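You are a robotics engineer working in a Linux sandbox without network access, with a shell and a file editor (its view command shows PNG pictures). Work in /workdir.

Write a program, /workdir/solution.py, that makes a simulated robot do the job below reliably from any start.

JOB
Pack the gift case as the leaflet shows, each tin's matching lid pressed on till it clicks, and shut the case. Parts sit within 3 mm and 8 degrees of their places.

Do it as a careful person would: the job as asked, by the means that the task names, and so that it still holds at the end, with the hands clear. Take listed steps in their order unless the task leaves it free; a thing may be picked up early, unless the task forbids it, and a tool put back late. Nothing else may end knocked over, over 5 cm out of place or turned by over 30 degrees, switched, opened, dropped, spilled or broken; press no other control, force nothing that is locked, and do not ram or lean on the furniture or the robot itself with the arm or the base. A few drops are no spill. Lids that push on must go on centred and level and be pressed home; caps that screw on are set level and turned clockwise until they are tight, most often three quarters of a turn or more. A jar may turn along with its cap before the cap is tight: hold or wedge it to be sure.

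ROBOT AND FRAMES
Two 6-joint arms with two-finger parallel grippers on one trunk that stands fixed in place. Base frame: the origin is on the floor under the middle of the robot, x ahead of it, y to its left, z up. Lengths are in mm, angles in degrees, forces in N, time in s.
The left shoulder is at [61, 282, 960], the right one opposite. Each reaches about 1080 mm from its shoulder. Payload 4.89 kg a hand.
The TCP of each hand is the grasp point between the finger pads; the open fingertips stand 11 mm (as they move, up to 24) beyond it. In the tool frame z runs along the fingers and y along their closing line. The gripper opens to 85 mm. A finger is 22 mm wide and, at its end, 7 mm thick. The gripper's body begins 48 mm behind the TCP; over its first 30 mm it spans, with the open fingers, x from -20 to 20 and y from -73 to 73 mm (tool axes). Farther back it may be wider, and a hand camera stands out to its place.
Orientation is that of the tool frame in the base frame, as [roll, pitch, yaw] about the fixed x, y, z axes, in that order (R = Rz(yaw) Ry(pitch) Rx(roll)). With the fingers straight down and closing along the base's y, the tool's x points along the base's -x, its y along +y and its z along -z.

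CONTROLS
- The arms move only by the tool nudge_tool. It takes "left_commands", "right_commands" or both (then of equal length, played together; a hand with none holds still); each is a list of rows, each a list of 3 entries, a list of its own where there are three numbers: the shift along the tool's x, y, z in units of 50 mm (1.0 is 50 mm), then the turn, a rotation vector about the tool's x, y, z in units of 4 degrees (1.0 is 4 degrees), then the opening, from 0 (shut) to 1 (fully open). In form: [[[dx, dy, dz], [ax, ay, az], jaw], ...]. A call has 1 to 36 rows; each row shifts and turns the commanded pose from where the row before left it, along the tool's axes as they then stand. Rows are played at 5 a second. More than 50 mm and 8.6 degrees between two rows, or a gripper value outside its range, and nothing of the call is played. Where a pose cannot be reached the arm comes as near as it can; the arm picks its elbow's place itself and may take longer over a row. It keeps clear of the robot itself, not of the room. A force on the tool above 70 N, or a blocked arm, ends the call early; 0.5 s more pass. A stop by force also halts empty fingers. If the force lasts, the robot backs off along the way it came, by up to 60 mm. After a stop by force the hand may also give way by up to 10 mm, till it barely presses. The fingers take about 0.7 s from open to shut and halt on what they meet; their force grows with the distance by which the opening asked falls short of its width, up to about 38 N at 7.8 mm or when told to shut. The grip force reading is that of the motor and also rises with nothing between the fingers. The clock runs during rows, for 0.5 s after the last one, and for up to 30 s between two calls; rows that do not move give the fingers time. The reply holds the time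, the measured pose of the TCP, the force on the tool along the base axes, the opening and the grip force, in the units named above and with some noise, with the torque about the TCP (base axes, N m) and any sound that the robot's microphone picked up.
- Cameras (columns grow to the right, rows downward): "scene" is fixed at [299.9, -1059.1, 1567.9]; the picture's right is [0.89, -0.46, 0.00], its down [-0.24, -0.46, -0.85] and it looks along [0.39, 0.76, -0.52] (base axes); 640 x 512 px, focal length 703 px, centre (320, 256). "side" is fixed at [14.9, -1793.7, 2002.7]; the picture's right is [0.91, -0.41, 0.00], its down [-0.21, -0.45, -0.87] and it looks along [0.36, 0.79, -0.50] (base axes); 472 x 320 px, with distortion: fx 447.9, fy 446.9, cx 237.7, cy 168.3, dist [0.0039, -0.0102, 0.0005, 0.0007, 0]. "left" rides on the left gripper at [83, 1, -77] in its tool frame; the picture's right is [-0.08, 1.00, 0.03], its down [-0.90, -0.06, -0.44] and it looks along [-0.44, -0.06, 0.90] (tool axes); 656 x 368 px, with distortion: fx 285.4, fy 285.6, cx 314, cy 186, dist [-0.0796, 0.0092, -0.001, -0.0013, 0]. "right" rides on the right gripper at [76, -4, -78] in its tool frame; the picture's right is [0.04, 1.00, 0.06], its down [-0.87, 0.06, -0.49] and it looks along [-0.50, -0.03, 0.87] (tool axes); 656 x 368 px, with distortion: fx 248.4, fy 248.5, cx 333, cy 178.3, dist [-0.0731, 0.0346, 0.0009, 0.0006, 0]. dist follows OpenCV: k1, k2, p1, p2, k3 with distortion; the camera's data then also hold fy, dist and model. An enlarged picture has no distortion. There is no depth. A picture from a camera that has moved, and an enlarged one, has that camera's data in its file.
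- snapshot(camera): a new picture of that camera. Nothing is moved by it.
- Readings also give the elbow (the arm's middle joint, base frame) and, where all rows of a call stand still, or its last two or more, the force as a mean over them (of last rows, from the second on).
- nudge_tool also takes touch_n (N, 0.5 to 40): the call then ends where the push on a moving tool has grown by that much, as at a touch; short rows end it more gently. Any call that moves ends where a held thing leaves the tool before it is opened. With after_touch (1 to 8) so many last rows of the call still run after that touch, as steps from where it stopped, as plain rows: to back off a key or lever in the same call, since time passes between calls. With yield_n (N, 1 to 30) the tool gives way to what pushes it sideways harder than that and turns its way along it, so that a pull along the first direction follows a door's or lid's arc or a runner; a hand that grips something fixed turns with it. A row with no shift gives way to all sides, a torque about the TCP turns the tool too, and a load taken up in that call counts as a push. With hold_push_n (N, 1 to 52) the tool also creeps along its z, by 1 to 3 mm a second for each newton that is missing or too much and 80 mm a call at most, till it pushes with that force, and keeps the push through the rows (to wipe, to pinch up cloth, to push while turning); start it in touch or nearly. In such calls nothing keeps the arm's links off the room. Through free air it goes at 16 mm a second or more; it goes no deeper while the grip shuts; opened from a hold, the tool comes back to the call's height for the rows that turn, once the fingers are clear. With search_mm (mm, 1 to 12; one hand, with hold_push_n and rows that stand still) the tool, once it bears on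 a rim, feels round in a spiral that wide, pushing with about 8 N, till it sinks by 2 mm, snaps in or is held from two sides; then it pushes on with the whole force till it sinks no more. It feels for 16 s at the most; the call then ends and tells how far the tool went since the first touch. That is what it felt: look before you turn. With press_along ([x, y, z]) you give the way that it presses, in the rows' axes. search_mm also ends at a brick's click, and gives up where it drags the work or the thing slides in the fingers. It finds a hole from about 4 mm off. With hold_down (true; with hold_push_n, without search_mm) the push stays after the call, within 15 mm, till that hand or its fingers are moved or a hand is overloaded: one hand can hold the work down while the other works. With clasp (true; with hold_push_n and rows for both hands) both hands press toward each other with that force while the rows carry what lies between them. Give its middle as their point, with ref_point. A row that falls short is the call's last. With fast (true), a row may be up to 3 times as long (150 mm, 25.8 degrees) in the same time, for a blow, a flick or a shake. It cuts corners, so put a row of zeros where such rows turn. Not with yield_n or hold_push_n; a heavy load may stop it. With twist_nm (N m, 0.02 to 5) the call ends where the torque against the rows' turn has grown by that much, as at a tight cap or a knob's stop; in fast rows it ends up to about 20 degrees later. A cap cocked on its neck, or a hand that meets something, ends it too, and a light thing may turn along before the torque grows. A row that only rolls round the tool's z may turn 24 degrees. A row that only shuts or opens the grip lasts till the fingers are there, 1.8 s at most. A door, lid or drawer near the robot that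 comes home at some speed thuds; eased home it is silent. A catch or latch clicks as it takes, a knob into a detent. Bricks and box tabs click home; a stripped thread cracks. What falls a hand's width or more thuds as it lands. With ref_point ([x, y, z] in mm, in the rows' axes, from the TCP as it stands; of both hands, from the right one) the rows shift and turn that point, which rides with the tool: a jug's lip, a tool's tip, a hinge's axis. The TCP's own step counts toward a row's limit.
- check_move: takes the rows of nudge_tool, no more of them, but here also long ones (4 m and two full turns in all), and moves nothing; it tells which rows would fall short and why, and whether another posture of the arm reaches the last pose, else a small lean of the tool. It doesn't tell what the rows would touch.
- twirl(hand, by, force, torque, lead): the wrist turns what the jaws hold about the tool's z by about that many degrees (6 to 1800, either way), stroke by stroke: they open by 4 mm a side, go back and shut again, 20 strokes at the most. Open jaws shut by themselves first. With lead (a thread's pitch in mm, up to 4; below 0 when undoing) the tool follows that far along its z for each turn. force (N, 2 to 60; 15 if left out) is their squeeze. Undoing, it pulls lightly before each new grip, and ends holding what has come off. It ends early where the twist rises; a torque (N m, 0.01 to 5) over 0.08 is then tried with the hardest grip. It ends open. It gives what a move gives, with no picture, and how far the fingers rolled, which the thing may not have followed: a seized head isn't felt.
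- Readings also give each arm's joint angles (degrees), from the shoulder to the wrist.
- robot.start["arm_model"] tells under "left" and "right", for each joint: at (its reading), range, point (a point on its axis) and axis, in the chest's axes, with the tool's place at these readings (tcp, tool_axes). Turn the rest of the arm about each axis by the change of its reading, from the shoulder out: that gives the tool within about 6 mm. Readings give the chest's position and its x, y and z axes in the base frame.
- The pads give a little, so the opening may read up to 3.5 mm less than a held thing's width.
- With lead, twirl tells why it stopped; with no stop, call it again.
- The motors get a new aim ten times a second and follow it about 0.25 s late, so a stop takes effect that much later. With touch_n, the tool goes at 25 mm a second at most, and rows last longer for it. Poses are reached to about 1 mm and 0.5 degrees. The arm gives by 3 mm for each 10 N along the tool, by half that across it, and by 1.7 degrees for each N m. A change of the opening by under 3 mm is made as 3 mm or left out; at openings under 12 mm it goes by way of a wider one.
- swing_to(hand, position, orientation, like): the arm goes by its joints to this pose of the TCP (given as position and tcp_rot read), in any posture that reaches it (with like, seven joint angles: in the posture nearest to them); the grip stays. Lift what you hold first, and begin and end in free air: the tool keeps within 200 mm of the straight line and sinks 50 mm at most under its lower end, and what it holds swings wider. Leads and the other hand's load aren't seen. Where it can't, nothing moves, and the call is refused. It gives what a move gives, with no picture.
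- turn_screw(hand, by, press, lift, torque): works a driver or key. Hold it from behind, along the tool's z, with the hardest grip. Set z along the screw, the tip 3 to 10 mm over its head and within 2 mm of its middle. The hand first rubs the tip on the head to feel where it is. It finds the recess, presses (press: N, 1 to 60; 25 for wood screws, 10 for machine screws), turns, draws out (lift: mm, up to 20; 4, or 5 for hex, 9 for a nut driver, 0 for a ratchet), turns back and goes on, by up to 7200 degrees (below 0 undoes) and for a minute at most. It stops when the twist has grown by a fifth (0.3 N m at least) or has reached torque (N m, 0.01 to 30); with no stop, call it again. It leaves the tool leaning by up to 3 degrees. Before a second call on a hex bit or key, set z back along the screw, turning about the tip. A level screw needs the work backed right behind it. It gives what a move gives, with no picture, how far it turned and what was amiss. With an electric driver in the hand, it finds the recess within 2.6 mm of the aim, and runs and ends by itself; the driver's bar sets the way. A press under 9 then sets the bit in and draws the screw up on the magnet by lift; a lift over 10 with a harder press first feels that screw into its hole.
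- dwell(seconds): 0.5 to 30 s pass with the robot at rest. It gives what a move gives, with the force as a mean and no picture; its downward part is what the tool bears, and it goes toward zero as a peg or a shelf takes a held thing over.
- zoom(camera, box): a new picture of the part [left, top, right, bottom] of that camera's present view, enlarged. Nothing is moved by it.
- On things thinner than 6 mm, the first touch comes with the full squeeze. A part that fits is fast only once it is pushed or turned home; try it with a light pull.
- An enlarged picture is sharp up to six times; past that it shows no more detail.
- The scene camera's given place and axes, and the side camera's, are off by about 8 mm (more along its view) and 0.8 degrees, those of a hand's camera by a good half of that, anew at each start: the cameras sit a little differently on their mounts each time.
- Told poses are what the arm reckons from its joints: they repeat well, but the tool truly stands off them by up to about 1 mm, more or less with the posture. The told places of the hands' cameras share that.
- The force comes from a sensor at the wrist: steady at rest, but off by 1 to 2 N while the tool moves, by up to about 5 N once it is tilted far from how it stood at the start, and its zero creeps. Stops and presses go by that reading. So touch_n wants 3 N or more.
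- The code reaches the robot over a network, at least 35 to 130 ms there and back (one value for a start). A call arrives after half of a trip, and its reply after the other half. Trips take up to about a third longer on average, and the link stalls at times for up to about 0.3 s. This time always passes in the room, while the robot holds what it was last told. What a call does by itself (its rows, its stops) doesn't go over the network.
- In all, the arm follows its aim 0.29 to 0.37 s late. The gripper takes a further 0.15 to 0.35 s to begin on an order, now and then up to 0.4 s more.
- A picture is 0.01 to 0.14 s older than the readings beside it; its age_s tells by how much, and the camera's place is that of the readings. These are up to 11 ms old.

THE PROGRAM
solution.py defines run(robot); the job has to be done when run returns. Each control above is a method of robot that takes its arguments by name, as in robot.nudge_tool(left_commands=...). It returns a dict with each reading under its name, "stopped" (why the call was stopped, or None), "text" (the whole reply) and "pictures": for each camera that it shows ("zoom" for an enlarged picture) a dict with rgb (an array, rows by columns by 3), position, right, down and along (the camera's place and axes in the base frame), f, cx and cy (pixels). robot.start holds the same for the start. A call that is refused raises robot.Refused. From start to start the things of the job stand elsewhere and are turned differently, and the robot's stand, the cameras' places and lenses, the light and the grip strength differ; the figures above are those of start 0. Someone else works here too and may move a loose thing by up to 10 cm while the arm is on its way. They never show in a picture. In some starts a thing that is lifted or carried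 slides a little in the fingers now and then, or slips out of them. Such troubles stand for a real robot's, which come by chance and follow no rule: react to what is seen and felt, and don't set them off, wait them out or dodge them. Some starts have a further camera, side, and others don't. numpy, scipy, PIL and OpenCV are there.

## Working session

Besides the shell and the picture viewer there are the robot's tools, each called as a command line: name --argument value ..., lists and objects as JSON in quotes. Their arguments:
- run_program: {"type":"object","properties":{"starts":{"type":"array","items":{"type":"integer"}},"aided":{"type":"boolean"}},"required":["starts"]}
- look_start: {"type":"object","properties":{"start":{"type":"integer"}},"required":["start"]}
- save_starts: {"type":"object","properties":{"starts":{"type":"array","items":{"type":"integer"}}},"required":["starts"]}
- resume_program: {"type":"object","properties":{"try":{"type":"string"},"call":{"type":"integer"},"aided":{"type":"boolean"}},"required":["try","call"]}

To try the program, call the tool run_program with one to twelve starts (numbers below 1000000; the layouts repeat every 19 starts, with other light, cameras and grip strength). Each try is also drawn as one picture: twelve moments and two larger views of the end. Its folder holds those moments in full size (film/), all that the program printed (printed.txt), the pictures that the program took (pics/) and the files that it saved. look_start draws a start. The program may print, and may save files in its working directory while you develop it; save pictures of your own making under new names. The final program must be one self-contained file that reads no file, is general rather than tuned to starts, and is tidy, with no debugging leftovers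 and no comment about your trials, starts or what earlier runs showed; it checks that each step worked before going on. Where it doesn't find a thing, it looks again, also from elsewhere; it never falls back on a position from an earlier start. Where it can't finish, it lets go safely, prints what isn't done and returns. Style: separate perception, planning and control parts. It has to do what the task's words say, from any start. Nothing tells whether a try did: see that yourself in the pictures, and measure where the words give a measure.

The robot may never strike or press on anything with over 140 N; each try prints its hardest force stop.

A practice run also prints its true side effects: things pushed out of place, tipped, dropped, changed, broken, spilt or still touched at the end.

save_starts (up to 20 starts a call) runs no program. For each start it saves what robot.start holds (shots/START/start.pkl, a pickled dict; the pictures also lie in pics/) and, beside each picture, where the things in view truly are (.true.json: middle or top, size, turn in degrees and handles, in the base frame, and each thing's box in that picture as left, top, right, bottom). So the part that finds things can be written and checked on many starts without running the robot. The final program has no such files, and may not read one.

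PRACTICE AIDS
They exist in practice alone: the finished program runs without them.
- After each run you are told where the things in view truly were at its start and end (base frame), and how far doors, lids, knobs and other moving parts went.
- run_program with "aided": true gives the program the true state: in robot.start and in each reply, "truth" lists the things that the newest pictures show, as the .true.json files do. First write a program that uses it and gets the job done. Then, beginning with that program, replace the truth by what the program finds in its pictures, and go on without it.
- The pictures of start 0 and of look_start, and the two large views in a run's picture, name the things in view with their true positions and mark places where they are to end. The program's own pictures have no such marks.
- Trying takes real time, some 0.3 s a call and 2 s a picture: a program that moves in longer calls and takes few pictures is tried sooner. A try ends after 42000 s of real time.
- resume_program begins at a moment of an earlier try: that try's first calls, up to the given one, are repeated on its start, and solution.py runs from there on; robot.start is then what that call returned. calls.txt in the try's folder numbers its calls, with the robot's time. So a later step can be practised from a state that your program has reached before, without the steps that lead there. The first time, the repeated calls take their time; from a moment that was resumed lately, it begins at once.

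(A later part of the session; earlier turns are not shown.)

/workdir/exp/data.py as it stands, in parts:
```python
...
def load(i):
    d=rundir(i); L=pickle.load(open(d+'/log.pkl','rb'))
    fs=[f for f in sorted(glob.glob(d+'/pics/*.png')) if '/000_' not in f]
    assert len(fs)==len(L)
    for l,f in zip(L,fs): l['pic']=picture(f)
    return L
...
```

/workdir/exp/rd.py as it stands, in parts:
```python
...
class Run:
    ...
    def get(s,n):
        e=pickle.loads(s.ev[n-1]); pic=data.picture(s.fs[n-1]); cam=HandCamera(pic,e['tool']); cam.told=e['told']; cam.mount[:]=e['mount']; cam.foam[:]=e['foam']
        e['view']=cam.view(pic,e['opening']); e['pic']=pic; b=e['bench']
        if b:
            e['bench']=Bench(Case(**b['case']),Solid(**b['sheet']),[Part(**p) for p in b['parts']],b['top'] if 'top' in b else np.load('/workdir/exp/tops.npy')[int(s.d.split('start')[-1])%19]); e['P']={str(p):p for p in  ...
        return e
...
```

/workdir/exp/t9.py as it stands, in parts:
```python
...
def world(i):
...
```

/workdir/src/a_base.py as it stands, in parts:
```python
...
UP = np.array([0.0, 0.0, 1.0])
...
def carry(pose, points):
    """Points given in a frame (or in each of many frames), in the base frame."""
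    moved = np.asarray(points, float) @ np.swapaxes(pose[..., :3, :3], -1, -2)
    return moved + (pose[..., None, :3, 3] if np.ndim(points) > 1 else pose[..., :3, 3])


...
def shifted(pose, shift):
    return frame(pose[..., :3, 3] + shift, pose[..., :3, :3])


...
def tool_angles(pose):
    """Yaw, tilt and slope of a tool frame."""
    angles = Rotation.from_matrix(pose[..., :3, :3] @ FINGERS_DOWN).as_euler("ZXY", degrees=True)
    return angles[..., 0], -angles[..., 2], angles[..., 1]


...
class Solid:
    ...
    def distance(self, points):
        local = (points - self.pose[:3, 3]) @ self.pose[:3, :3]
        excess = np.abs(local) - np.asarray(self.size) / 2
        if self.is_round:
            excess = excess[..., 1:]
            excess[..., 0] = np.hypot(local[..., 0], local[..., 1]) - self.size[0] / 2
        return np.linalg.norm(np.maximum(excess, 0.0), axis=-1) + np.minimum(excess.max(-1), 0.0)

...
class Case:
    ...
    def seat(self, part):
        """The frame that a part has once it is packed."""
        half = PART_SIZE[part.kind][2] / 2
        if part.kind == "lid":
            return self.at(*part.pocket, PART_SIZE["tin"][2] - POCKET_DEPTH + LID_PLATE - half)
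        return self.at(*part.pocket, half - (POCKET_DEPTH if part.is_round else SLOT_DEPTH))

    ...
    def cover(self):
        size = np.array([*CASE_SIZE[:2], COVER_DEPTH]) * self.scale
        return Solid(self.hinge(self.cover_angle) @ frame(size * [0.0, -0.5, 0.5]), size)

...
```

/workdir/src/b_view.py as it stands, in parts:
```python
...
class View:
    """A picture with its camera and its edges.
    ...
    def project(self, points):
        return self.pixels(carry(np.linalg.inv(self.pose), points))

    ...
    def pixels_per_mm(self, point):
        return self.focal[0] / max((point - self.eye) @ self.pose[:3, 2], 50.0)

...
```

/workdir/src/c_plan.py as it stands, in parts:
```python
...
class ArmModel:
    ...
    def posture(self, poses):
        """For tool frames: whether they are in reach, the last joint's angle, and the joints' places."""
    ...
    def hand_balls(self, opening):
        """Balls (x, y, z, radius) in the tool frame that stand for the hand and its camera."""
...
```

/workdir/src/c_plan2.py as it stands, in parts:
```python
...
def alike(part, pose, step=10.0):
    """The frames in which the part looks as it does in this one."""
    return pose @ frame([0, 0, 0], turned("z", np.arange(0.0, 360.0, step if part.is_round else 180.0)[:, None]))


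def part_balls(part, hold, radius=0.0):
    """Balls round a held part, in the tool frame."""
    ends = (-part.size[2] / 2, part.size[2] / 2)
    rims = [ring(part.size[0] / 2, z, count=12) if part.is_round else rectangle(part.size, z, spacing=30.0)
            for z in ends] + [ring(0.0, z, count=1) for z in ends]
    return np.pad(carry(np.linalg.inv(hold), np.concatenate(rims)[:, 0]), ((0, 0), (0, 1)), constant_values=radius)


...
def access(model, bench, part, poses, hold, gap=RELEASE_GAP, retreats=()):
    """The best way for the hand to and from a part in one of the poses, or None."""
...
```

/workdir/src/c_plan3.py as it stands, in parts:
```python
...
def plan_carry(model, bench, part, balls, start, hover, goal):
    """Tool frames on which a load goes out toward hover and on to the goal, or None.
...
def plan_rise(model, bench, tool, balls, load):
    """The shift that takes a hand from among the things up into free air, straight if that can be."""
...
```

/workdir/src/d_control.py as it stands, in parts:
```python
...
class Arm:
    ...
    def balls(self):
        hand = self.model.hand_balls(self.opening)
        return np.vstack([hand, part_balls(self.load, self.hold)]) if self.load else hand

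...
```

run_program --starts '[34,35,36,37,38,39,40,41,42,43,44,52]'

```text
start 34: the program ran to its end; ended at 881 s after 381 calls; force stops 0; side effects: none; picture: runs/020_start34/film.png
truly, at the start (base frame, mm): gift case middle [781.0, -65.0, 748.0], turned -2.0 degrees; gift tin middle [980.0, 52.0, 757.0], turned -9.0 degrees; gift tin middle [817.0, -212.0, 757.0], turned 99.0 degrees; gift tin middle [955.0, 185.0, 757.0], turned -5.0 degrees; gift tin middle [805.0, 205.0, 757.0], turned 176.0 degrees; gift tin middle [917.0, 296.0, 757.0], turned -16.0 degrees; tea infuser middle [708.0, 268.0, 756.0], turned 91.0 degrees; sand timer middle [708.0, 193.0, 759.0], turned 96.0 degrees; bamboo scoop middle [832.0, -404.0, 743.0], turned 30.0 degrees; gift tin lid middle [695.0, -235.0, 739.0], turned 97.0 degrees; gift tin lid middle [890.0, -277.0, 739.0], turned -175.0 degrees; gift tin lid middle [636.0, -372.0, 739.0], turned 86.0 degrees; gift tin lid middle [621.0, -243.0, 739.0], turned -103.0 degrees; gift tin lid middle [716.0, -456.0, 739.0], turned 63.0 degrees; gift case lid middle [788.0, 98.0, 849.0], turned to 110.0 degrees (shut 0.0, open 110.0)
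truly, at the end (base frame, mm): gift case middle [784.0, -65.0, 748.0], turned -2.0 degrees; gift tin middle [717.0, -2.0, 764.0], turned -2.0 degrees; gift tin middle [787.0, -4.0, 764.0], turned 136.0 degrees; gift tin middle [857.0, -6.0, 764.0], turned 73.0 degrees; gift tin middle [715.0, -72.0, 764.0], turned -167.0 degrees; gift tin middle [785.0, -73.0, 764.0], turned -38.0 degrees; tea infuser middle [855.0, -76.0, 763.0], turned 39.0 degrees; sand timer middle [858.0, -136.0, 766.0], turned 120.0 degrees; bamboo scoop middle [751.0, -133.0, 763.0], turned -2.0 degrees; gift tin lid middle [717.0, -2.0, 784.0], turned 145.0 degrees; gift tin lid middle [787.0, -4.0, 784.0], turned -127.0 degrees; gift tin lid middle [857.0, -6.0, 784.0], turned 143.0 degrees; gift tin lid middle [715.0, -72.0, 784.0], turned -105.0 degrees; gift tin lid middle [785.0, -73.0, 784.0], turned 111.0 degrees
truly, parts that move: gift case lid turns from 0 (shut) to 110 (open) degrees: 110 at the start, -0 to 110 on the way, -0 at the end
The wooden scoop: it does not go into its place.
The steel infuser: it does not go into its place.
The case is packed and shut.
calls 381 pics 85 real 1492 cpu 257

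start 35: the program ran to its end; ended at 396 s after 126 calls; force stops 0; side effects: none; picture: runs/020_start35/film.png
truly, at the start (base frame, mm): gift case middle [880.0, 117.0, 751.0], turned 91.0 degrees; gift tin middle [887.0, 447.0, 760.0], turned 78.0 degrees; gift tin middle [675.0, 443.0, 760.0], turned 95.0 degrees; gift tin middle [672.0, 233.0, 760.0], turned -142.0 degrees; gift tin middle [681.0, 125.0, 760.0], turned 11.0 degrees; gift tin middle [828.0, 321.0, 760.0], turned 100.0 degrees; tea infuser middle [714.0, 352.0, 759.0], turned 121.0 degrees; sand timer middle [926.0, 368.0, 762.0], turned 141.0 degrees; bamboo scoop middle [980.0, -224.0, 746.0], turned -139.0 degrees; gift tin lid middle [1003.0, -69.0, 743.0], turned 163.0 degrees; gift tin lid middle [726.0, -109.0, 743.0], turned 90.0 degrees; gift tin lid middle [888.0, -311.0, 743.0], turned 103.0 degrees; gift tin lid middle [804.0, -223.0, 743.0], turned 16.0 degrees; gift tin lid middle [690.0, -14.0, 743.0], turned -66.0 degrees; gift case lid middle [725.0, 115.0, 847.0], turned to 110.0 degrees (shut 0.0, open 110.0)
truly, at the end (base frame, mm): gift case middle [881.0, 306.0, 751.0], turned 77.0 degrees; gift tin middle [887.0, 447.0, 760.0], turned 78.0 degrees; gift tin middle [675.0, 443.0, 760.0], turned 95.0 degrees; gift tin middle [672.0, 233.0, 760.0], turned -142.0 degrees; gift tin middle [758.0, -38.0, 760.0], turned -10.0 degrees; gift tin middle [888.0, 305.0, 766.0], turned 74.0 degrees; tea infuser middle [714.0, 352.0, 759.0], turned 121.0 degrees; sand timer middle [935.0, 416.0, 762.0], turned 138.0 degrees; bamboo scoop middle [980.0, -224.0, 746.0], turned -139.0 degrees; gift tin lid middle [1003.0, -69.0, 743.0], turned 163.0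 degrees; gift tin lid middle [726.0, -109.0, 743.0], turned 90.0 degrees; gift tin lid middle [888.0, -311.0, 743.0], turned 103.0 degrees; gift tin lid middle [804.0, -223.0, 743.0], turned 16.0 degrees; gift tin lid middle [690.0, -14.0, 743.0], turned -66.0 degrees; gift case lid middle [881.0, 306.0, 791.0], turned to -0.0 degrees (shut 0.0, open 110.0)
truly, parts that move: gift case lid turns from 0 (shut) to 110 (open) degrees: 110 at the start, -0 to 110 on the way, -0 at the end
The blue tin: the case is not where it should be.
Looking for the blue tin: the case is not where it should be.
The blue tin: the case is not where it should be.
Looking for the blue tin: the case is not where it should be.
The blue tin: the case is not where it should be.
dev abort
calls 126 pics 39 real 790 cpu 140

start 36: the program ran to its end; ended at 34 s after 20 calls; force stops 0; side effects: none; picture: runs/020_start36/film.png
truly, at the start (base frame, mm): gift case middle [710.0, -179.0, 745.0], turned -179.0 degrees; gift tin middle [702.0, 246.0, 755.0], turned 122.0 degrees; gift tin middle [767.0, 149.0, 755.0], turned 173.0 degrees; gift tin middle [953.0, 105.0, 755.0], turned -67.0 degrees; gift tin middle [630.0, 67.0, 755.0], turned -101.0 degrees; gift tin middle [685.0, 114.0, 755.0], turned 77.0 degrees; tea infuser middle [904.0, -26.0, 753.0], turned -136.0 degrees; sand timer middle [888.0, 53.0, 757.0], turned 20.0 degrees; bamboo scoop middle [842.0, -420.0, 740.0], turned 80.0 degrees; gift tin lid middle [677.0, -415.0, 737.0], turned -127.0 degrees; gift tin lid middle [770.0, -563.0, 737.0], turned 145.0 degrees; gift tin lid middle [893.0, -205.0, 737.0], turned -103.0 degrees; gift tin lid middle [615.0, -468.0, 737.0], turned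 76.0 degrees; gift tin lid middle [582.0, -353.0, 737.0], turned -125.0 degrees; gift case lid middle [715.0, -343.0, 847.0], turned to 110.0 degrees (shut 0.0, open 110.0)
truly, at the end (base frame, mm): gift case middle [710.0, -179.0, 745.0], turned -179.0 degrees; gift tin middle [702.0, 246.0, 755.0], turned 122.0 degrees; gift tin middle [767.0, 149.0, 755.0], turned 173.0 degrees; gift tin middle [953.0, 105.0, 755.0], turned -67.0 degrees; gift tin middle [630.0, 67.0, 755.0], turned -101.0 degrees; gift tin middle [685.0, 114.0, 755.0], turned 77.0 degrees; tea infuser middle [904.0, -26.0, 753.0], turned -136.0 degrees; sand timer middle [888.0, 53.0, 757.0], turned 20.0 degrees; bamboo scoop middle [842.0, -420.0, 740.0], turned 80.0 degrees; gift tin lid middle [677.0, -415.0, 737.0], turned -127.0 degrees; gift tin lid middle [770.0, -563.0, 737.0], turned 145.0 degrees; gift tin lid middle [893.0, -205.0, 737.0], turned -103.0 degrees; gift tin lid middle [615.0, -468.0, 737.0], turned 76.0 degrees; gift tin lid middle [582.0, -353.0, 737.0], turned -125.0 degrees; gift case lid middle [715.0, -343.0, 847.0], turned to 110.0 degrees (shut 0.0, open 110.0)
truly, parts that move: gift case lid turns from 0 (shut) to 110 (open) degrees: 110 at the start, 110 to 110 on the way, 110 at the end
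The white tin: no hand can get at it.
The blue tin: no hand can get at it.
The yellow tin: no hand can get at it.
The red tin: no hand can get at it.
The green tin: no hand can get at it.
dev abort
calls 20 pics 8 real 1312 cpu 624

start 37: the program ran to its end; ended at 720 s after 110 calls; force stops 0; side effects: none; picture: runs/020_start37/film.png
truly, at the start (base frame, mm): gift case middle [755.0, -64.0, 743.0], turned -99.0 degrees; gift tin middle [865.0, 102.0, 752.0], turned 123.0 degrees; gift tin middle [1042.0, 122.0, 752.0], turned -76.0 degrees; gift tin middle [815.0, 237.0, 752.0], turned -128.0 degrees; gift tin middle [803.0, 118.0, 752.0], turned 94.0 degrees; gift tin middle [667.0, 329.0, 752.0], turned 180.0 degrees; tea infuser middle [731.0, 285.0, 751.0], turned 154.0 degrees; sand timer middle [640.0, 131.0, 754.0], turned -21.0 degrees; bamboo scoop middle [750.0, -459.0, 738.0], turned -126.0 degrees; gift tin lid middle [665.0, -412.0, 735.0], turned -54.0 degrees; gift tin lid middle [645.0, -295.0, 735.0], turned -47.0 degrees; gift tin lid middle [785.0, -275.0, 735.0], turned 45.0 degrees; gift tin lid middle [570.0, -389.0, 735.0], turned -55.0 degrees; gift tin lid middle [649.0, -226.0, 735.0], turned -90.0 degrees; gift case lid middle [911.0, -90.0, 842.0], turned to 110.0 degrees (shut 0.0, open 110.0); leaflet middle [1015.0, -484.0, 869.0], turned -101.0 degrees
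truly, at the end (base frame, mm): gift case middle [755.0, -64.0, 743.0], turned -99.0 degrees; gift tin middle [865.0, 102.0, 752.0], turned 123.0 degrees; gift tin middle [1042.0, 122.0, 752.0], turned -76.0 degrees; gift tin middle [815.0, 237.0, 752.0], turned -128.0 degrees; gift tin middle [803.0, 118.0, 752.0], turned 94.0 degrees; gift tin middle [667.0, 329.0, 752.0], turned 180.0 degrees; tea infuser middle [731.0, 285.0, 751.0], turned 154.0 degrees; sand timer middle [640.0, 131.0, 754.0], turned -21.0 degrees; bamboo scoop middle [750.0, -459.0, 738.0], turned -126.0 degrees; gift tin lid middle [665.0, -412.0, 735.0], turned -54.0 degrees; gift tin lid middle [645.0, -295.0, 735.0], turned -47.0 degrees; gift tin lid middle [785.0, -275.0, 735.0], turned 45.0 degrees; gift tin lid middle [570.0, -389.0, 735.0], turned -55.0 degrees; gift tin lid middle [649.0, -226.0, 735.0], turned -90.0 degrees
truly, parts that move: gift case lid turns from 0 (shut) to 110 (open) degrees: 110 at the start, 110 to 110 on the way, 110 at the end
dev abort
calls 110 pics 53 real 2426 cpu 1308

start 38: the program ran to its end; ended at 696 s after 292 calls; force stops 0; side effects: none; picture: runs/020_start38/film.png
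truly, at the start (base frame, mm): gift case middle [762.0, 146.0, 750.0], turned -83.0 degrees; gift tin middle [811.0, 369.0, 758.0], turned -20.0 degrees; gift tin middle [960.0, 460.0, 758.0], turned 31.0 degrees; gift tin middle [694.0, -20.0, 758.0], turned -128.0 degrees; gift tin middle [667.0, 355.0, 758.0], turned 7.0 degrees; gift tin middle [821.0, 479.0, 758.0], turned -15.0 degrees; tea infuser middle [889.0, 359.0, 757.0], turned -79.0 degrees; sand timer middle [626.0, 193.0, 760.0], turned -8.0 degrees; bamboo scoop middle [797.0, -148.0, 745.0], turned 23.0 degrees; gift tin lid middle [731.0, -267.0, 742.0], turned -71.0 degrees; gift tin lid middle [684.0, -145.0, 742.0], turned 102.0 degrees; gift tin lid middle [829.0, -53.0, 742.0], turned -129.0 degrees; gift tin lid middle [913.0, 18.0, 742.0], turned -124.0 degrees; gift tin lid middle [908.0, -161.0, 742.0], turned -179.0 degrees; gift case lid middle [907.0, 163.0, 841.0], turned to 110.0 degrees (shut 0.0, open 110.0)
truly, at the end (base frame, mm): gift case middle [762.0, 146.0, 750.0], turned -83.0 degrees; gift tin middle [810.0, 214.0, 764.0], turned -63.0 degrees; gift tin middle [817.0, 153.0, 764.0], turned -13.0 degrees; gift tin middle [824.0, 91.0, 764.0], turned -132.0 degrees; gift tin middle [747.0, 208.0, 764.0], turned -36.0 degrees; gift tin middle [754.0, 146.0, 764.0], turned -38.0 degrees; tea infuser middle [761.0, 83.0, 763.0], turned -122.0 degrees; sand timer middle [708.0, 72.0, 766.0], turned -11.0 degrees; bamboo scoop middle [697.0, 168.0, 763.0], turned 96.0 degrees; gift tin lid middle [810.0, 214.0, 783.0], turned -25.0 degrees; gift tin lid middle [817.0, 153.0, 783.0], turned 98.0 degrees; gift tin lid middle [824.0, 91.0, 783.0], turned -142.0 degrees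; gift tin lid middle [747.0, 208.0, 783.0], turned -147.0 degrees; gift tin lid middle [754.0, 146.0, 783.0], turned -143.0 degrees
truly, parts that move: gift case lid turns from 0 (shut) to 110 (open) degrees: 110 at the start, -0 to 110 on the way, -0 at the end
The case is packed and shut.
calls 292 pics 64 real 1036 cpu 95

start 39: the program ran to its end; ended at 819 s after 348 calls; force stops 0; side effects: none; picture: runs/020_start39/film.png
truly, at the start (base frame, mm): gift case middle [787.0, 166.0, 750.0], turned -74.0 degrees; gift tin middle [874.0, 493.0, 758.0], turned -68.0 degrees; gift tin middle [573.0, 454.0, 758.0], turned 132.0 degrees; gift tin middle [656.0, 354.0, 758.0], turned -78.0 degrees; gift tin middle [588.0, 371.0, 758.0], turned -143.0 degrees; gift tin middle [651.0, 538.0, 758.0], turned -58.0 degrees; tea infuser middle [760.0, 427.0, 757.0], turned 101.0 degrees; sand timer middle [875.0, 555.0, 760.0], turned -102.0 degrees; bamboo scoop middle [853.0, -19.0, 745.0], turned 115.0 degrees; gift tin lid middle [668.0, 59.0, 742.0], turned 9.0 degrees; gift tin lid middle [863.0, -248.0, 742.0], turned -7.0 degrees; gift tin lid middle [614.0, 251.0, 742.0], turned -37.0 degrees; gift tin lid middle [678.0, -140.0, 742.0], turned -159.0 degrees; gift tin lid middle [810.0, -160.0, 742.0], turned 60.0 degrees; gift case lid middle [928.0, 207.0, 841.0], turned to 110.0 degrees (shut 0.0, open 110.0)
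truly, at the end (base frame, mm): gift case middle [789.0, 166.0, 750.0], turned -73.0 degrees; gift tin middle [823.0, 242.0, 764.0], turned -121.0 degrees; gift tin middle [842.0, 182.0, 764.0], turned 88.0 degrees; gift tin middle [860.0, 122.0, 764.0], turned -97.0 degrees; gift tin middle [763.0, 224.0, 764.0], turned -176.0 degrees; gift tin middle [782.0, 165.0, 764.0], turned -91.0 degrees; tea infuser middle [800.0, 104.0, 763.0], turned 99.0 degrees; sand timer middle [749.0, 83.0, 766.0], turned -135.0 degrees; bamboo scoop middle [721.0, 176.0, 763.0], turned -73.0 degrees; gift tin lid middle [823.0, 242.0, 783.0], turned 6.0 degrees; gift tin lid middle [842.0, 182.0, 783.0], turned 59.0 degrees; gift tin lid middle [860.0, 122.0, 783.0], turned -60.0 degrees; gift tin lid middle [763.0, 224.0, 783.0], turned 117.0 degrees; gift tin lid middle [782.0, 165.0, 783.0], turned 106.0 degrees
truly, parts that move: gift case lid turns from 0 (shut) to 110 (open) degrees: 110 at the start, -0 to 110 on the way, -0 at the end
The yellow lid: it is not where it should be.
The steel infuser: it does not go into its place.
The case is packed and shut.
calls 348 pics 82 real 1235 cpu 153

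start 40: the program ran to its end; ended at 733 s after 315 calls; force stops 0; side effects: none; picture: runs/020_start40/film.png
truly, at the start (base frame, mm): gift case middle [783.0, 77.0, 746.0], turned -96.0 degrees; gift tin middle [812.0, 453.0, 754.0], turned 12.0 degrees; gift tin middle [847.0, 224.0, 754.0], turned 172.0 degrees; gift tin middle [634.0, 414.0, 754.0], turned -112.0 degrees; gift tin middle [996.0, 308.0, 754.0], turned -172.0 degrees; gift tin middle [944.0, 175.0, 754.0], turned -87.0 degrees; tea infuser middle [641.0, 233.0, 753.0], turned -42.0 degrees; sand timer middle [738.0, 293.0, 756.0], turned -51.0 degrees; bamboo scoop middle [865.0, -86.0, 741.0], turned 159.0 degrees; gift tin lid middle [733.0, -304.0, 738.0], turned 71.0 degrees; gift tin lid middle [825.0, -437.0, 738.0], turned 103.0 degrees; gift tin lid middle [907.0, -251.0, 738.0], turned -113.0 degrees; gift tin lid middle [780.0, -136.0, 738.0], turned -76.0 degrees; gift tin lid middle [674.0, -68.0, 738.0], turned -45.0 degrees; gift case lid middle [928.0, 62.0, 837.0], turned to 110.0 degrees (shut 0.0, open 110.0)
truly, at the end (base frame, mm): gift case middle [785.0, 76.0, 746.0], turned -95.0 degrees; gift tin middle [845.0, 133.0, 760.0], turned -43.0 degrees; gift tin middle [840.0, 72.0, 760.0], turned 126.0 degrees; gift tin middle [833.0, 10.0, 760.0], turned -157.0 degrees; gift tin middle [784.0, 139.0, 760.0], turned 2.0 degrees; gift tin middle [778.0, 77.0, 760.0], turned -122.0 degrees; tea infuser middle [771.0, 16.0, 759.0], turned -38.0 degrees; sand timer middle [717.0, 14.0, 762.0], turned -77.0 degrees; bamboo scoop middle [727.0, 110.0, 759.0], turned -95.0 degrees; gift tin lid middle [845.0, 133.0, 779.0], turned 111.0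 degrees; gift tin lid middle [840.0, 72.0, 779.0], turned 148.0 degrees; gift tin lid middle [833.0, 10.0, 779.0], turned -79.0 degrees; gift tin lid middle [784.0, 139.0, 779.0], turned -102.0 degrees; gift tin lid middle [778.0, 77.0, 779.0], turned -60.0 degrees
truly, parts that move: gift case lid turns from 0 (shut) to 110 (open) degrees: 110 at the start, -0 to 110 on the way, -0 at the end
The green lid: it is not where it should be.
The case is packed and shut.
calls 315 pics 73 real 1035 cpu 113

start 41: the program ran to its end; ended at 1106 s after 367 calls; force stops 0; side effects: none; picture: runs/020_start41/film.png
truly, at the start (base frame, mm): gift case middle [794.0, 146.0, 748.0], turned -101.0 degrees; gift tin middle [757.0, 476.0, 757.0], turned -146.0 degrees; gift tin middle [827.0, 479.0, 757.0], turned -110.0 degrees; gift tin middle [675.0, 436.0, 757.0], turned 106.0 degrees; gift tin middle [970.0, 295.0, 757.0], turned -74.0 degrees; gift tin middle [644.0, 342.0, 757.0], turned -50.0 degrees; tea infuser middle [875.0, 413.0, 756.0], turned -162.0 degrees; sand timer middle [815.0, 319.0, 759.0], turned -51.0 degrees; bamboo scoop middle [981.0, -106.0, 743.0], turned 129.0 degrees; gift tin lid middle [792.0, -188.0, 740.0], turned -33.0 degrees; gift tin lid middle [874.0, -97.0, 740.0], turned -175.0 degrees; gift tin lid middle [906.0, -169.0, 740.0], turned 180.0 degrees; gift tin lid middle [688.0, -58.0, 740.0], turned -94.0 degrees; gift tin lid middle [794.0, -63.0, 740.0], turned -126.0 degrees; gift case lid middle [948.0, 114.0, 846.0], turned to 110.0 degrees (shut 0.0, open 110.0)
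truly, at the end (base frame, mm): gift case middle [794.0, 146.0, 748.0], turned -101.0 degrees; gift tin middle [865.0, 199.0, 763.0], turned -141.0 degrees; gift tin middle [852.0, 134.0, 763.0], turned -89.0 degrees; gift tin middle [838.0, 68.0, 763.0], turned 55.0 degrees; gift tin middle [800.0, 213.0, 763.0], turned 4.0 degrees; gift tin middle [787.0, 147.0, 763.0], turned -73.0 degrees; tea infuser middle [774.0, 81.0, 762.0], turned 136.0 degrees; sand timer middle [715.0, 88.0, 765.0], turned -62.0 degrees; bamboo scoop middle [938.0, -102.0, 743.0], turned 138.0 degrees; gift tin lid middle [865.0, 199.0, 783.0], turned 25.0 degrees; gift tin lid middle [852.0, 134.0, 783.0], turned -157.0 degrees; gift tin lid middle [838.0, 68.0, 783.0], turned -141.0 degrees; gift tin lid middle [800.0, 213.0, 783.0], turned -25.0 degrees; gift tin lid middle [787.0, 147.0, 783.0], turned -77.0 degrees; gift case lid middle [949.0, 114.0, 846.0], turned to 110.0 degrees (shut 0.0, open 110.0)
truly, parts that move: gift case lid turns from 0 (shut) to 110 (open) degrees: 110 at the start, 110 to 110 on the way, 110 at the end
The wooden scoop: it slipped out of the fingers.
The wooden scoop: it is not to be found.
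dev abort
calls 367 pics 107 real 2474 cpu 1110

start 42: the program ran to its end; ended at 756 s after 330 calls; force stops 0; side effects: none; picture: runs/020_start42/film.png
truly, at the start (base frame, mm): gift case middle [863.0, -71.0, 754.0], turned 90.0 degrees; gift tin middle [864.0, 218.0, 762.0], turned -10.0 degrees; gift tin middle [691.0, 187.0, 762.0], turned 138.0 degrees; gift tin middle [951.0, 261.0, 762.0], turned -161.0 degrees; gift tin middle [865.0, 364.0, 762.0], turned -98.0 degrees; gift tin middle [688.0, 254.0, 762.0], turned -92.0 degrees; tea infuser middle [722.0, 354.0, 761.0], turned 77.0 degrees; sand timer middle [881.0, 120.0, 764.0], turned -6.0 degrees; bamboo scoop middle [822.0, -288.0, 749.0], turned 174.0 degrees; gift tin lid middle [851.0, -411.0, 746.0], turned 169.0 degrees; gift tin lid middle [660.0, -146.0, 746.0], turned -164.0 degrees; gift tin lid middle [738.0, -423.0, 746.0], turned 39.0 degrees; gift tin lid middle [669.0, -400.0, 746.0], turned -136.0 degrees; gift tin lid middle [672.0, -300.0, 746.0], turned 170.0 degrees; gift case lid middle [710.0, -72.0, 849.0], turned to 110.0 degrees (shut 0.0, open 110.0); leaflet middle [1033.0, -466.0, 865.0], turned -89.0 degrees
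truly, at the end (base frame, mm): gift case middle [865.0, -70.0, 754.0], turned 90.0 degrees; gift tin middle [808.0, -136.0, 768.0], turned 120.0 degrees; gift tin middle [808.0, -70.0, 768.0], turned 8.0 degrees; gift tin middle [808.0, -5.0, 768.0], turned 39.0 degrees; gift tin middle [872.0, -136.0, 768.0], turned 12.0 degrees; gift tin middle [872.0, -71.0, 768.0], turned -3.0 degrees; tea infuser middle [873.0, -5.0, 767.0], turned 16.0 degrees; sand timer middle [929.0, 1.0, 770.0], turned 64.0 degrees; bamboo scoop middle [929.0, -101.0, 767.0], turned -90.0 degrees; gift tin lid middle [808.0, -136.0, 788.0], turned -141.0 degrees; gift tin lid middle [808.0, -70.0, 788.0], turned -43.0 degrees; gift tin lid middle [808.0, -5.0, 788.0], turned -172.0 degrees; gift tin lid middle [872.0, -136.0, 788.0], turned -76.0 degrees; gift tin lid middle [872.0, -71.0, 788.0], turned -150.0 degrees
truly, parts that move: gift case lid turns from 0 (shut) to 110 (open) degrees: 110 at the start, -0 to 110 on the way, -0 at the end
The steel infuser: it does not go into its place.
The case is packed and shut.
calls 330 pics 75 real 1097 cpu 128

start 43: the program did not end by itself; ended at 76 s after 34 calls; force stops 0; side effects: none; picture: runs/020_start43/film.png
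truly, at the start (base frame, mm): gift case middle [860.0, -186.0, 743.0], turned 63.0 degrees; gift tin middle [627.0, 113.0, 751.0], turned 146.0 degrees; gift tin middle [717.0, 102.0, 751.0], turned -72.0 degrees; gift tin middle [847.0, 76.0, 751.0], turned -96.0 degrees; gift tin middle [980.0, 121.0, 751.0], turned 161.0 degrees; gift tin middle [693.0, -23.0, 751.0], turned -161.0 degrees; tea infuser middle [605.0, -3.0, 750.0], turned 153.0 degrees; sand timer middle [971.0, 37.0, 753.0], turned -166.0 degrees; bamboo scoop middle [803.0, -483.0, 738.0], turned 25.0 degrees; gift tin lid middle [603.0, -542.0, 735.0], turned 47.0 degrees; gift tin lid middle [695.0, -479.0, 735.0], turned -33.0 degrees; gift tin lid middle [773.0, -341.0, 735.0], turned 94.0 degrees; gift tin lid middle [549.0, -403.0, 735.0], turned -39.0 degrees; gift tin lid middle [648.0, -365.0, 735.0], turned -8.0 degrees; gift case lid middle [728.0, -120.0, 834.0], turned to 110.0 degrees (shut 0.0, open 110.0)
truly, at the end (base frame, mm): gift case middle [860.0, -186.0, 743.0], turned 63.0 degrees; gift tin middle [627.0, 113.0, 751.0], turned 146.0 degrees; gift tin middle [717.0, 102.0, 751.0], turned -72.0 degrees; gift tin middle [847.0, 76.0, 751.0], turned -96.0 degrees; gift tin middle [980.0, 121.0, 751.0], turned 161.0 degrees; gift tin middle [693.0, -23.0, 751.0], turned -161.0 degrees; tea infuser middle [605.0, -3.0, 750.0], turned 153.0 degrees; sand timer middle [971.0, 37.0, 753.0], turned -166.0 degrees; bamboo scoop middle [803.0, -483.0, 738.0], turned 25.0 degrees; gift tin lid middle [603.0, -542.0, 735.0], turned 47.0 degrees; gift tin lid middle [695.0, -479.0, 735.0], turned -33.0 degrees; gift tin lid middle [773.0, -341.0, 735.0], turned 94.0 degrees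; gift tin lid middle [549.0, -403.0, 735.0], turned -39.0 degrees; gift tin lid middle [648.0, -365.0, 735.0], turned -8.0 degrees; gift case lid middle [728.0, -120.0, 834.0], turned to 110.0 degrees (shut 0.0, open 110.0)
truly, parts that move: gift case lid turns from 0 (shut) to 110 (open) degrees: 110 at the start, 110 to 110 on the way, 110 at the end

start 44: the program ran to its end; ended at 613 s after 274 calls; force stops 0; side effects: none; picture: runs/020_start44/film.png
truly, at the start (base frame, mm): gift case middle [886.0, 110.0, 747.0], turned -40.0 degrees; gift tin middle [666.0, 477.0, 756.0], turned -71.0 degrees; gift tin middle [708.0, 402.0, 756.0], turned -23.0 degrees; gift tin middle [765.0, 494.0, 756.0], turned 47.0 degrees; gift tin middle [647.0, 45.0, 756.0], turned 46.0 degrees; gift tin middle [654.0, 356.0, 756.0], turned 20.0 degrees; tea infuser middle [837.0, 384.0, 755.0], turned 103.0 degrees; sand timer middle [667.0, 303.0, 758.0], turned 142.0 degrees; bamboo scoop middle [673.0, -183.0, 742.0], turned -78.0 degrees; gift tin lid middle [713.0, -295.0, 739.0], turned -157.0 degrees; gift tin lid middle [924.0, -145.0, 739.0], turned -22.0 degrees; gift tin lid middle [763.0, -128.0, 739.0], turned -46.0 degrees; gift tin lid middle [709.0, -59.0, 739.0], turned -23.0 degrees; gift tin lid middle [922.0, -263.0, 739.0], turned 27.0 degrees; gift case lid middle [986.0, 228.0, 843.0], turned to 110.0 degrees (shut 0.0, open 110.0)
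truly, at the end (base frame, mm): gift case middle [887.0, 109.0, 747.0], turned -40.0 degrees; gift tin middle [874.0, 197.0, 762.0], turned -81.0 degrees; gift tin middle [924.0, 154.0, 762.0], turned -20.0 degrees; gift tin middle [974.0, 111.0, 762.0], turned -122.0 degrees; gift tin middle [832.0, 146.0, 762.0], turned 53.0 degrees; gift tin middle [882.0, 103.0, 762.0], turned -40.0 degrees; tea infuser middle [933.0, 61.0, 761.0], turned 105.0 degrees; sand timer middle [900.0, 14.0, 764.0], turned -115.0 degrees; bamboo scoop middle [823.0, 78.0, 761.0], turned -40.0 degrees; gift tin lid middle [874.0, 197.0, 781.0], turned -27.0 degrees; gift tin lid middle [924.0, 154.0, 781.0], turned 10.0 degrees; gift tin lid middle [974.0, 111.0, 781.0], turned -6.0 degrees; gift tin lid middle [832.0, 146.0, 781.0], turned 6.0 degrees; gift tin lid middle [882.0, 103.0, 781.0], turned 47.0 degrees
truly, parts that move: gift case lid turns from 0 (shut) to 110 (open) degrees: 110 at the start, -0 to 110 on the way, -0 at the end
The case is packed and shut.
calls 274 pics 64 real 893 cpu 93

start 52: the program did not end by itself; ended at 81 s after 34 calls; force stops 0; side effects: none; picture: runs/020_start52/film.png
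truly, at the start (base frame, mm): gift case middle [852.0, 404.0, 757.0], turned -71.0 degrees; gift tin middle [627.0, 498.0, 767.0], turned 37.0 degrees; gift tin middle [780.0, 616.0, 767.0], turned -76.0 degrees; gift tin middle [723.0, 235.0, 767.0], turned -145.0 degrees; gift tin middle [750.0, 732.0, 767.0], turned -41.0 degrees; gift tin middle [769.0, 179.0, 767.0], turned 29.0 degrees; tea infuser middle [683.0, 399.0, 766.0], turned 46.0 degrees; sand timer middle [530.0, 430.0, 769.0], turned 162.0 degrees; bamboo scoop middle [935.0, 52.0, 752.0], turned 169.0 degrees; gift tin lid middle [870.0, 136.0, 749.0], turned -8.0 degrees; gift tin lid middle [660.0, 1.0, 749.0], turned 10.0 degrees; gift tin lid middle [862.0, -49.0, 749.0], turned -31.0 degrees; gift tin lid middle [704.0, -80.0, 749.0], turned -93.0 degrees; gift tin lid middle [660.0, 169.0, 749.0], turned -171.0 degrees
truly, at the end (base frame, mm): gift case middle [852.0, 404.0, 757.0], turned -71.0 degrees; gift tin middle [627.0, 498.0, 767.0], turned 37.0 degrees; gift tin middle [780.0, 616.0, 767.0], turned -76.0 degrees; gift tin middle [723.0, 235.0, 767.0], turned -145.0 degrees; gift tin middle [750.0, 732.0, 767.0], turned -41.0 degrees; gift tin middle [769.0, 179.0, 767.0], turned 29.0 degrees; tea infuser middle [683.0, 399.0, 766.0], turned 46.0 degrees; sand timer middle [530.0, 430.0, 769.0], turned 162.0 degrees; bamboo scoop middle [935.0, 52.0, 752.0], turned 169.0 degrees; gift tin lid middle [870.0, 136.0, 749.0], turned -8.0 degrees; gift tin lid middle [660.0, 1.0, 749.0], turned 10.0 degrees; gift tin lid middle [862.0, -49.0, 749.0], turned -31.0 degrees; gift tin lid middle [704.0, -80.0, 749.0], turned -93.0 degrees; gift tin lid middle [660.0, 169.0, 749.0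], turned -171.0 degrees
truly, parts that move: gift case lid turns from 0 (shut) to 110 (open) degrees: 110 at the start, 110 to 110 on the way, 110 at the end
```

```bash
cd /workdir; dmesg 2>/dev/null | grep -i "killed process" | tail -3 | cut -c1-200; for s in 34 35 36 37 38 39 40 41 42 44; do echo $s $(grep -E "calibrate| cover |leaflet" runs/020_start$s/log.txt | awk '{print substr($2,1,3),$3}' | head -7 | tr '\n' ' '); done; grep on_bench runs/020_start37/log.txt | head -13 | awk '{print $3,$4,$5,$6,$7,$8}' | tr '\n' '|'; cat runs/020_start43/printed.txt; tail -2 runs/020_start43/calls.txt | cut -c1-200
```

```text
34 cal 0.86 cal 0.86 cal 0.58 cal 0.58 cov 110.00 lea 0.99 cov 0.50
35 cal 0.84 cal 0.49 cal 0.49 cal 0.27 cov 110.50 lea 1.00
36 cal 0.88 cal 0.88 cal 0.56 cal 0.56 cov 0.00 lea 0.95
37 cal 0.88 cal 0.60 cal 0.59 cal 0.33 cov 110.00 lea 0.87
38 cal 0.86 cal 0.61 cal 0.43 cal 0.43 cov 109.50 lea 0.94 cov 0.00
39 cal 0.85 cal 0.60 cal 0.38 cal 0.37 cov 110.00 lea 0.98 cov 0.00
40 cal 0.80 cal 0.58 cal 0.37 cal 0.38 cov 110.00 lea 0.98 cov 0.00
41 cal 0.88 cal 0.62 cal 0.88 cal 0.33 cov 109.50 lea 0.99
42 cal 0.85 cal 0.48 cal 0.48 cal 0.24 cov 110.50 lea 0.98 cov 1.00
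44 cal 0.87 cal 0.56 cal 0.21 cal 0.35 cov 110.00 lea 0.89 cov 0.50
blue tin 0.59 [803.8 118.8 752.7]|yellow tin 0.59 [814.8 236.8 752.8]|red tin 0.59 [1041.9 122.6 752.5]|green tin 0.54 [865.2 102.1 752.7]|blue lid 0.76 [ 571.3 -389.1|yellow lid 0.73 [ 785.5 -274.6|red lid 0.70 [ 645.9 -295.5|green lid 0.77 [ 665.8 -412.7|wooden scoop 0.26 [ 745. -453.|wooden timer 0.54 [640.1 130.9 754.6]|steel infuser 0.54 [731.2 285.1 751.6]|white tin 0.61 [668. 328.4 752.8]|white lid 0.67 [ 649.6 -226.4|33 76.2 s nudge_tool
34 76.2 s snapshot
```

```bash
cd /workdir && exp/lg 020_start35 'TAKE blue' 26 all | cut -c1-130; cat runs/020_start43/calls.txt | tail -14 | tr '\n' '|'; cat /sys/fs/cgroup/memory.max /sys/fs/cgroup/memory.events 2>/dev/null | tr '\n' ' '; free -m | head -2
```

```text
38/12 TAKE blue tin left [681.9 125.5 759.8] [-0. 45. 0.] way [ 0. 0. 62.8] to [889. 58.2 792.7] cost 72
39/12 l 21 [675. 125.7 849.3] F [-0.4 -0.4 -0.9] w 52.40 
40/12 l 2 [674.9 125.8 849.2] F [-0.9 -0.3 -0.6] w 62.40 
41/13 seen is_there blue tin 0.68 [ 0.7 -0.2 0. ] [0. 0. 0.8]
42/13 l 14 touch=6.0 [674.4 126. 786.5] F [-0.4 -0.4 -0.4] w 62.40 
43/14 seen is_there blue tin 0.31 [ 1. 0.2 -0.1] [ 0. 0. -0.]
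44/14 l 2 [674.4 126. 786.6] F [-0.5 -0.3 -0.5] w 45.60 
45/14 l 36 [ 625.8 -187.1 847.5] F [ 0.2 -0.9 -0.5] w 45.60 
46/14 l 36 [889. 59.9 829.8] F [ 0.6 -0.7 -0.7] w 45.60 
47/15 hold blue tin 0.61 [-1.1 -0.4 -1.1] [ 0.1 -0.2 -0.1]
47/15 case 0.04 [-0.1 0.1 -0. ] 0.01
47/15 TROUBLE the case is not where it should be
47/15 WITHDRAW
48/15 l 15 [846.7 -80.2 799.9] F [ 1. 0.5 -0.2] w 45.60 click
49/15 l 8 touch=6.0 [846.9 -80.4 786.8] F [0.6 0. 0.8] w 45.60 stop 8 (left hand): the force on th 
50/15 l 2 [846.9 -80.4 786.8] F [0.7 0.1 0. ] w 52.40 
51/15 l 5 [846.7 -80.3 821.4] F [ 1. -0.1 -0.4] w 52.40 
51/15 FIND blue tin
52/15 l 5 [846.7 -80.5 868.5] F [ 0.8 0.4 -0.1] w 52.40 
53/15 l 29 [ 430.4 569.9 1081.2] F [ 0.3 -0.2 -0.2] w 52.40 
54/15 r 22 [807.3 -91.3 975.5] F [-0.3 -0.4 0.5] w 85.20 
56/16 r 18 [ 846. -126.5 976.4] F [0.5 0. 0.3] w 85.20 
57/17 on_bench blue tin 0.61 [846.6 -86.8 759.7] [0. 0. 1.]
57/17 on_bench blue tin 0.23 [842.9 -85.7 759.7] [-0.5 -0.9 -0. ]
57/17 on_things blue tin 0.31 [ 807.2 -220. 766.3] [ 0. 0. -1.]
57/17 on_things blue tin 0.36 [ 803.1 -214.6 763.4] [-0.3 0.5 0.8]
21 53.9 s nudge_tool|22 57.0 s nudge_tool|23 57.0 s snapshot|24 59.7 s nudge_tool|25 59.8 s snapshot|26 62.5 s nudge_tool|27 62.5 s snapshot|28 67.5 s nudge_tool|29 70.7 s nudge_tool|30 70.7 s snapshot|31 73.4 s nudge_tool|32 73.5 s snapshot|33 76.2 s nudge_tool|34 76.2 s snapshot|               total        used        free      shared  buff/cache   available
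Mem:            3984         327        3706          13         149        3656
```

```bash
cd /workdir && ls runs/020_start35/film | tr '\n' ' ' && python -c "
import cv2
im=cv2.imread('runs/020_start35/film.png'); cv2.imwrite('view/m.png',im[:400])"
```

```text
00_0s.png 01_18s.png 02_68s.png 03_88s.png 04_106s.png 05_130s.png 06_150s.png 07_187s.png 08_225s.png 09_288s.png 10_339s.png 11_396s.png 
```

View /workdir/view/m.png

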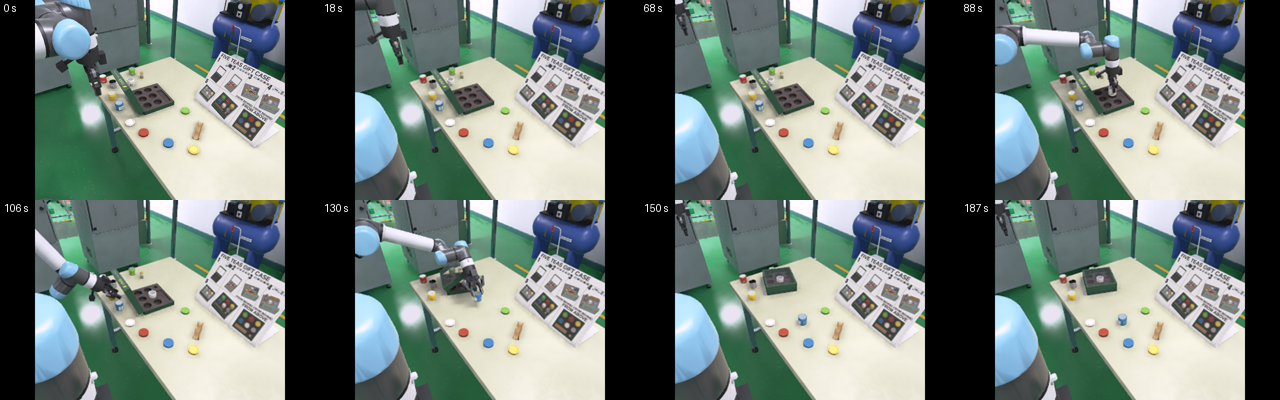

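```bash
cd /workdir/exp && export OMP_NUM_THREADS=1 && ls ../runs/020_start35/pics/000*json && cat > t31.py <<'EOF'
from rd import *
import t9,json
r=Run('020_start35'); a,b=r.get(14),r.get(15); W,models=t9.world(16); m=models['left']; m.camera=a['told']
bench=a['bench']; p=a['P']['blue tin']; hold=b['hold']; balls=np.vstack([m.hand_balls(45.6),part_balls(p,hold)])
place=access(m,bench,p,alike(p,shifted(bench.case.seat(p),3*UP)),hold)
hover=shifted(a['tool'],plan_rise(m,bench,a['tool'],balls,p)); P=plan_carry(m,bench,p,balls,a['tool'],hover,place.hover); c=bench.case.cover()
ok,roll,J=m.posture(P)
for i in range(0,len(P),3):
    g=[(c.distance(np.linspace(x[i],y[i],12))-46).min() for x,y in zip(J,J[1:])]; d=c.distance(carry(P[i],balls[:,:3]))-balls[:,3]
    if min(*g,d.min())<45: print(i,P[i,:3,3].round(),np.round(tool_angles(P[i])[:2]),round(roll[i]),np.round(g),round(d.min()),balls[d.argmin()].round())
# overlay the model at the hover of picture 15 on the film frame
j=json.load(open(r.d+'/pics/000_scene.json')); im=cv2.imread(r.d+'/film/05_130s.png'); print(im.shape); j['rgb']=im[...,::-1]; v=View(j)
_,_,J=m.posture(b['tool'][None]); pts=np.vstack([np.linspace(x[0],y[0],n) for x,y,n in zip(J,J[1:],(5,3,2))]+[carry(b['tool'],[[0,0,-170],[0,0,-260]])])
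big=cv2.resize(im,None,fx=2.5,fy=2.5,interpolation=cv2.INTER_CUBIC)
for q in pts: cv2.circle(big,tuple((v.project(q)*2.5).astype(int)),int(46*2.5*v.pixels_per_mm(q)),(255,0,255),1)
cv2.imwrite('/workdir/view/m.png',big[50:750,0:1000])
EOF
python t31.py
```

```text
../runs/020_start35/pics/000_left.json
../runs/020_start35/pics/000_right.json
../runs/020_start35/pics/000_scene.json
../runs/020_start35/pics/000_side.json
0 [674. 126. 799.] [ 1. 45.] 15 [168. 168. 139.] 29 [-20.  -1.  25.   0.]
3 [674. 126. 813.] [ 1. 45.] 15 [166. 166. 142.] 24 [-20.  -1.  25.   0.]
6 [667. 101. 802.] [-5. 45.] 11 [169. 169. 147.] 36 [-20.  -1.  25.   0.]
39 [ 692. -175.  855.] [-75.  45.] -40 [20. 20. 51.] 36 [   0.    0. -170.   46.]
42 [ 731. -168.  874.] [-77.  45.] -43 [15. 15. 44.] 28 [ 82.   4. -95.  25.]
45 [ 770. -161.  880.] [-78.  45.] -47 [12. 12. 30.] 21 [ 82.   4. -95.  25.]
48 [ 809. -154.  883.] [-79.  45.] -50 [21. 16. 20.] 37 [ 82.   4. -95.  25.]
51 [ 838. -137.  882.] [-81.  45.] -54 [34. 19. 19.] 57 [ 82.   4. -95.  25.]
54 [ 847. -102.  872.] [-82.  45.] -59 [33. 17. 17.] 63 [ 82.   4. -95.  25.]
57 [856. -68. 859.] [-84.  45.] -64 [38. 15. 15.] 52 [  0. -57. -67.  16.]
60 [865. -33. 842.] [-85.  45.] -69 [52. 12. 12.] 46 [  0. -57. -67.  16.]
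63 [874.   2. 833.] [-87.  45.] -74 [76. 19. 19.] 53 [  0. -57. -67.  16.]
66 [883.  37. 835.] [-88.  45.] -80 [107.  35.  35.] 64 [  0. -57. -67.  16.]
(400, 640, 3)
```

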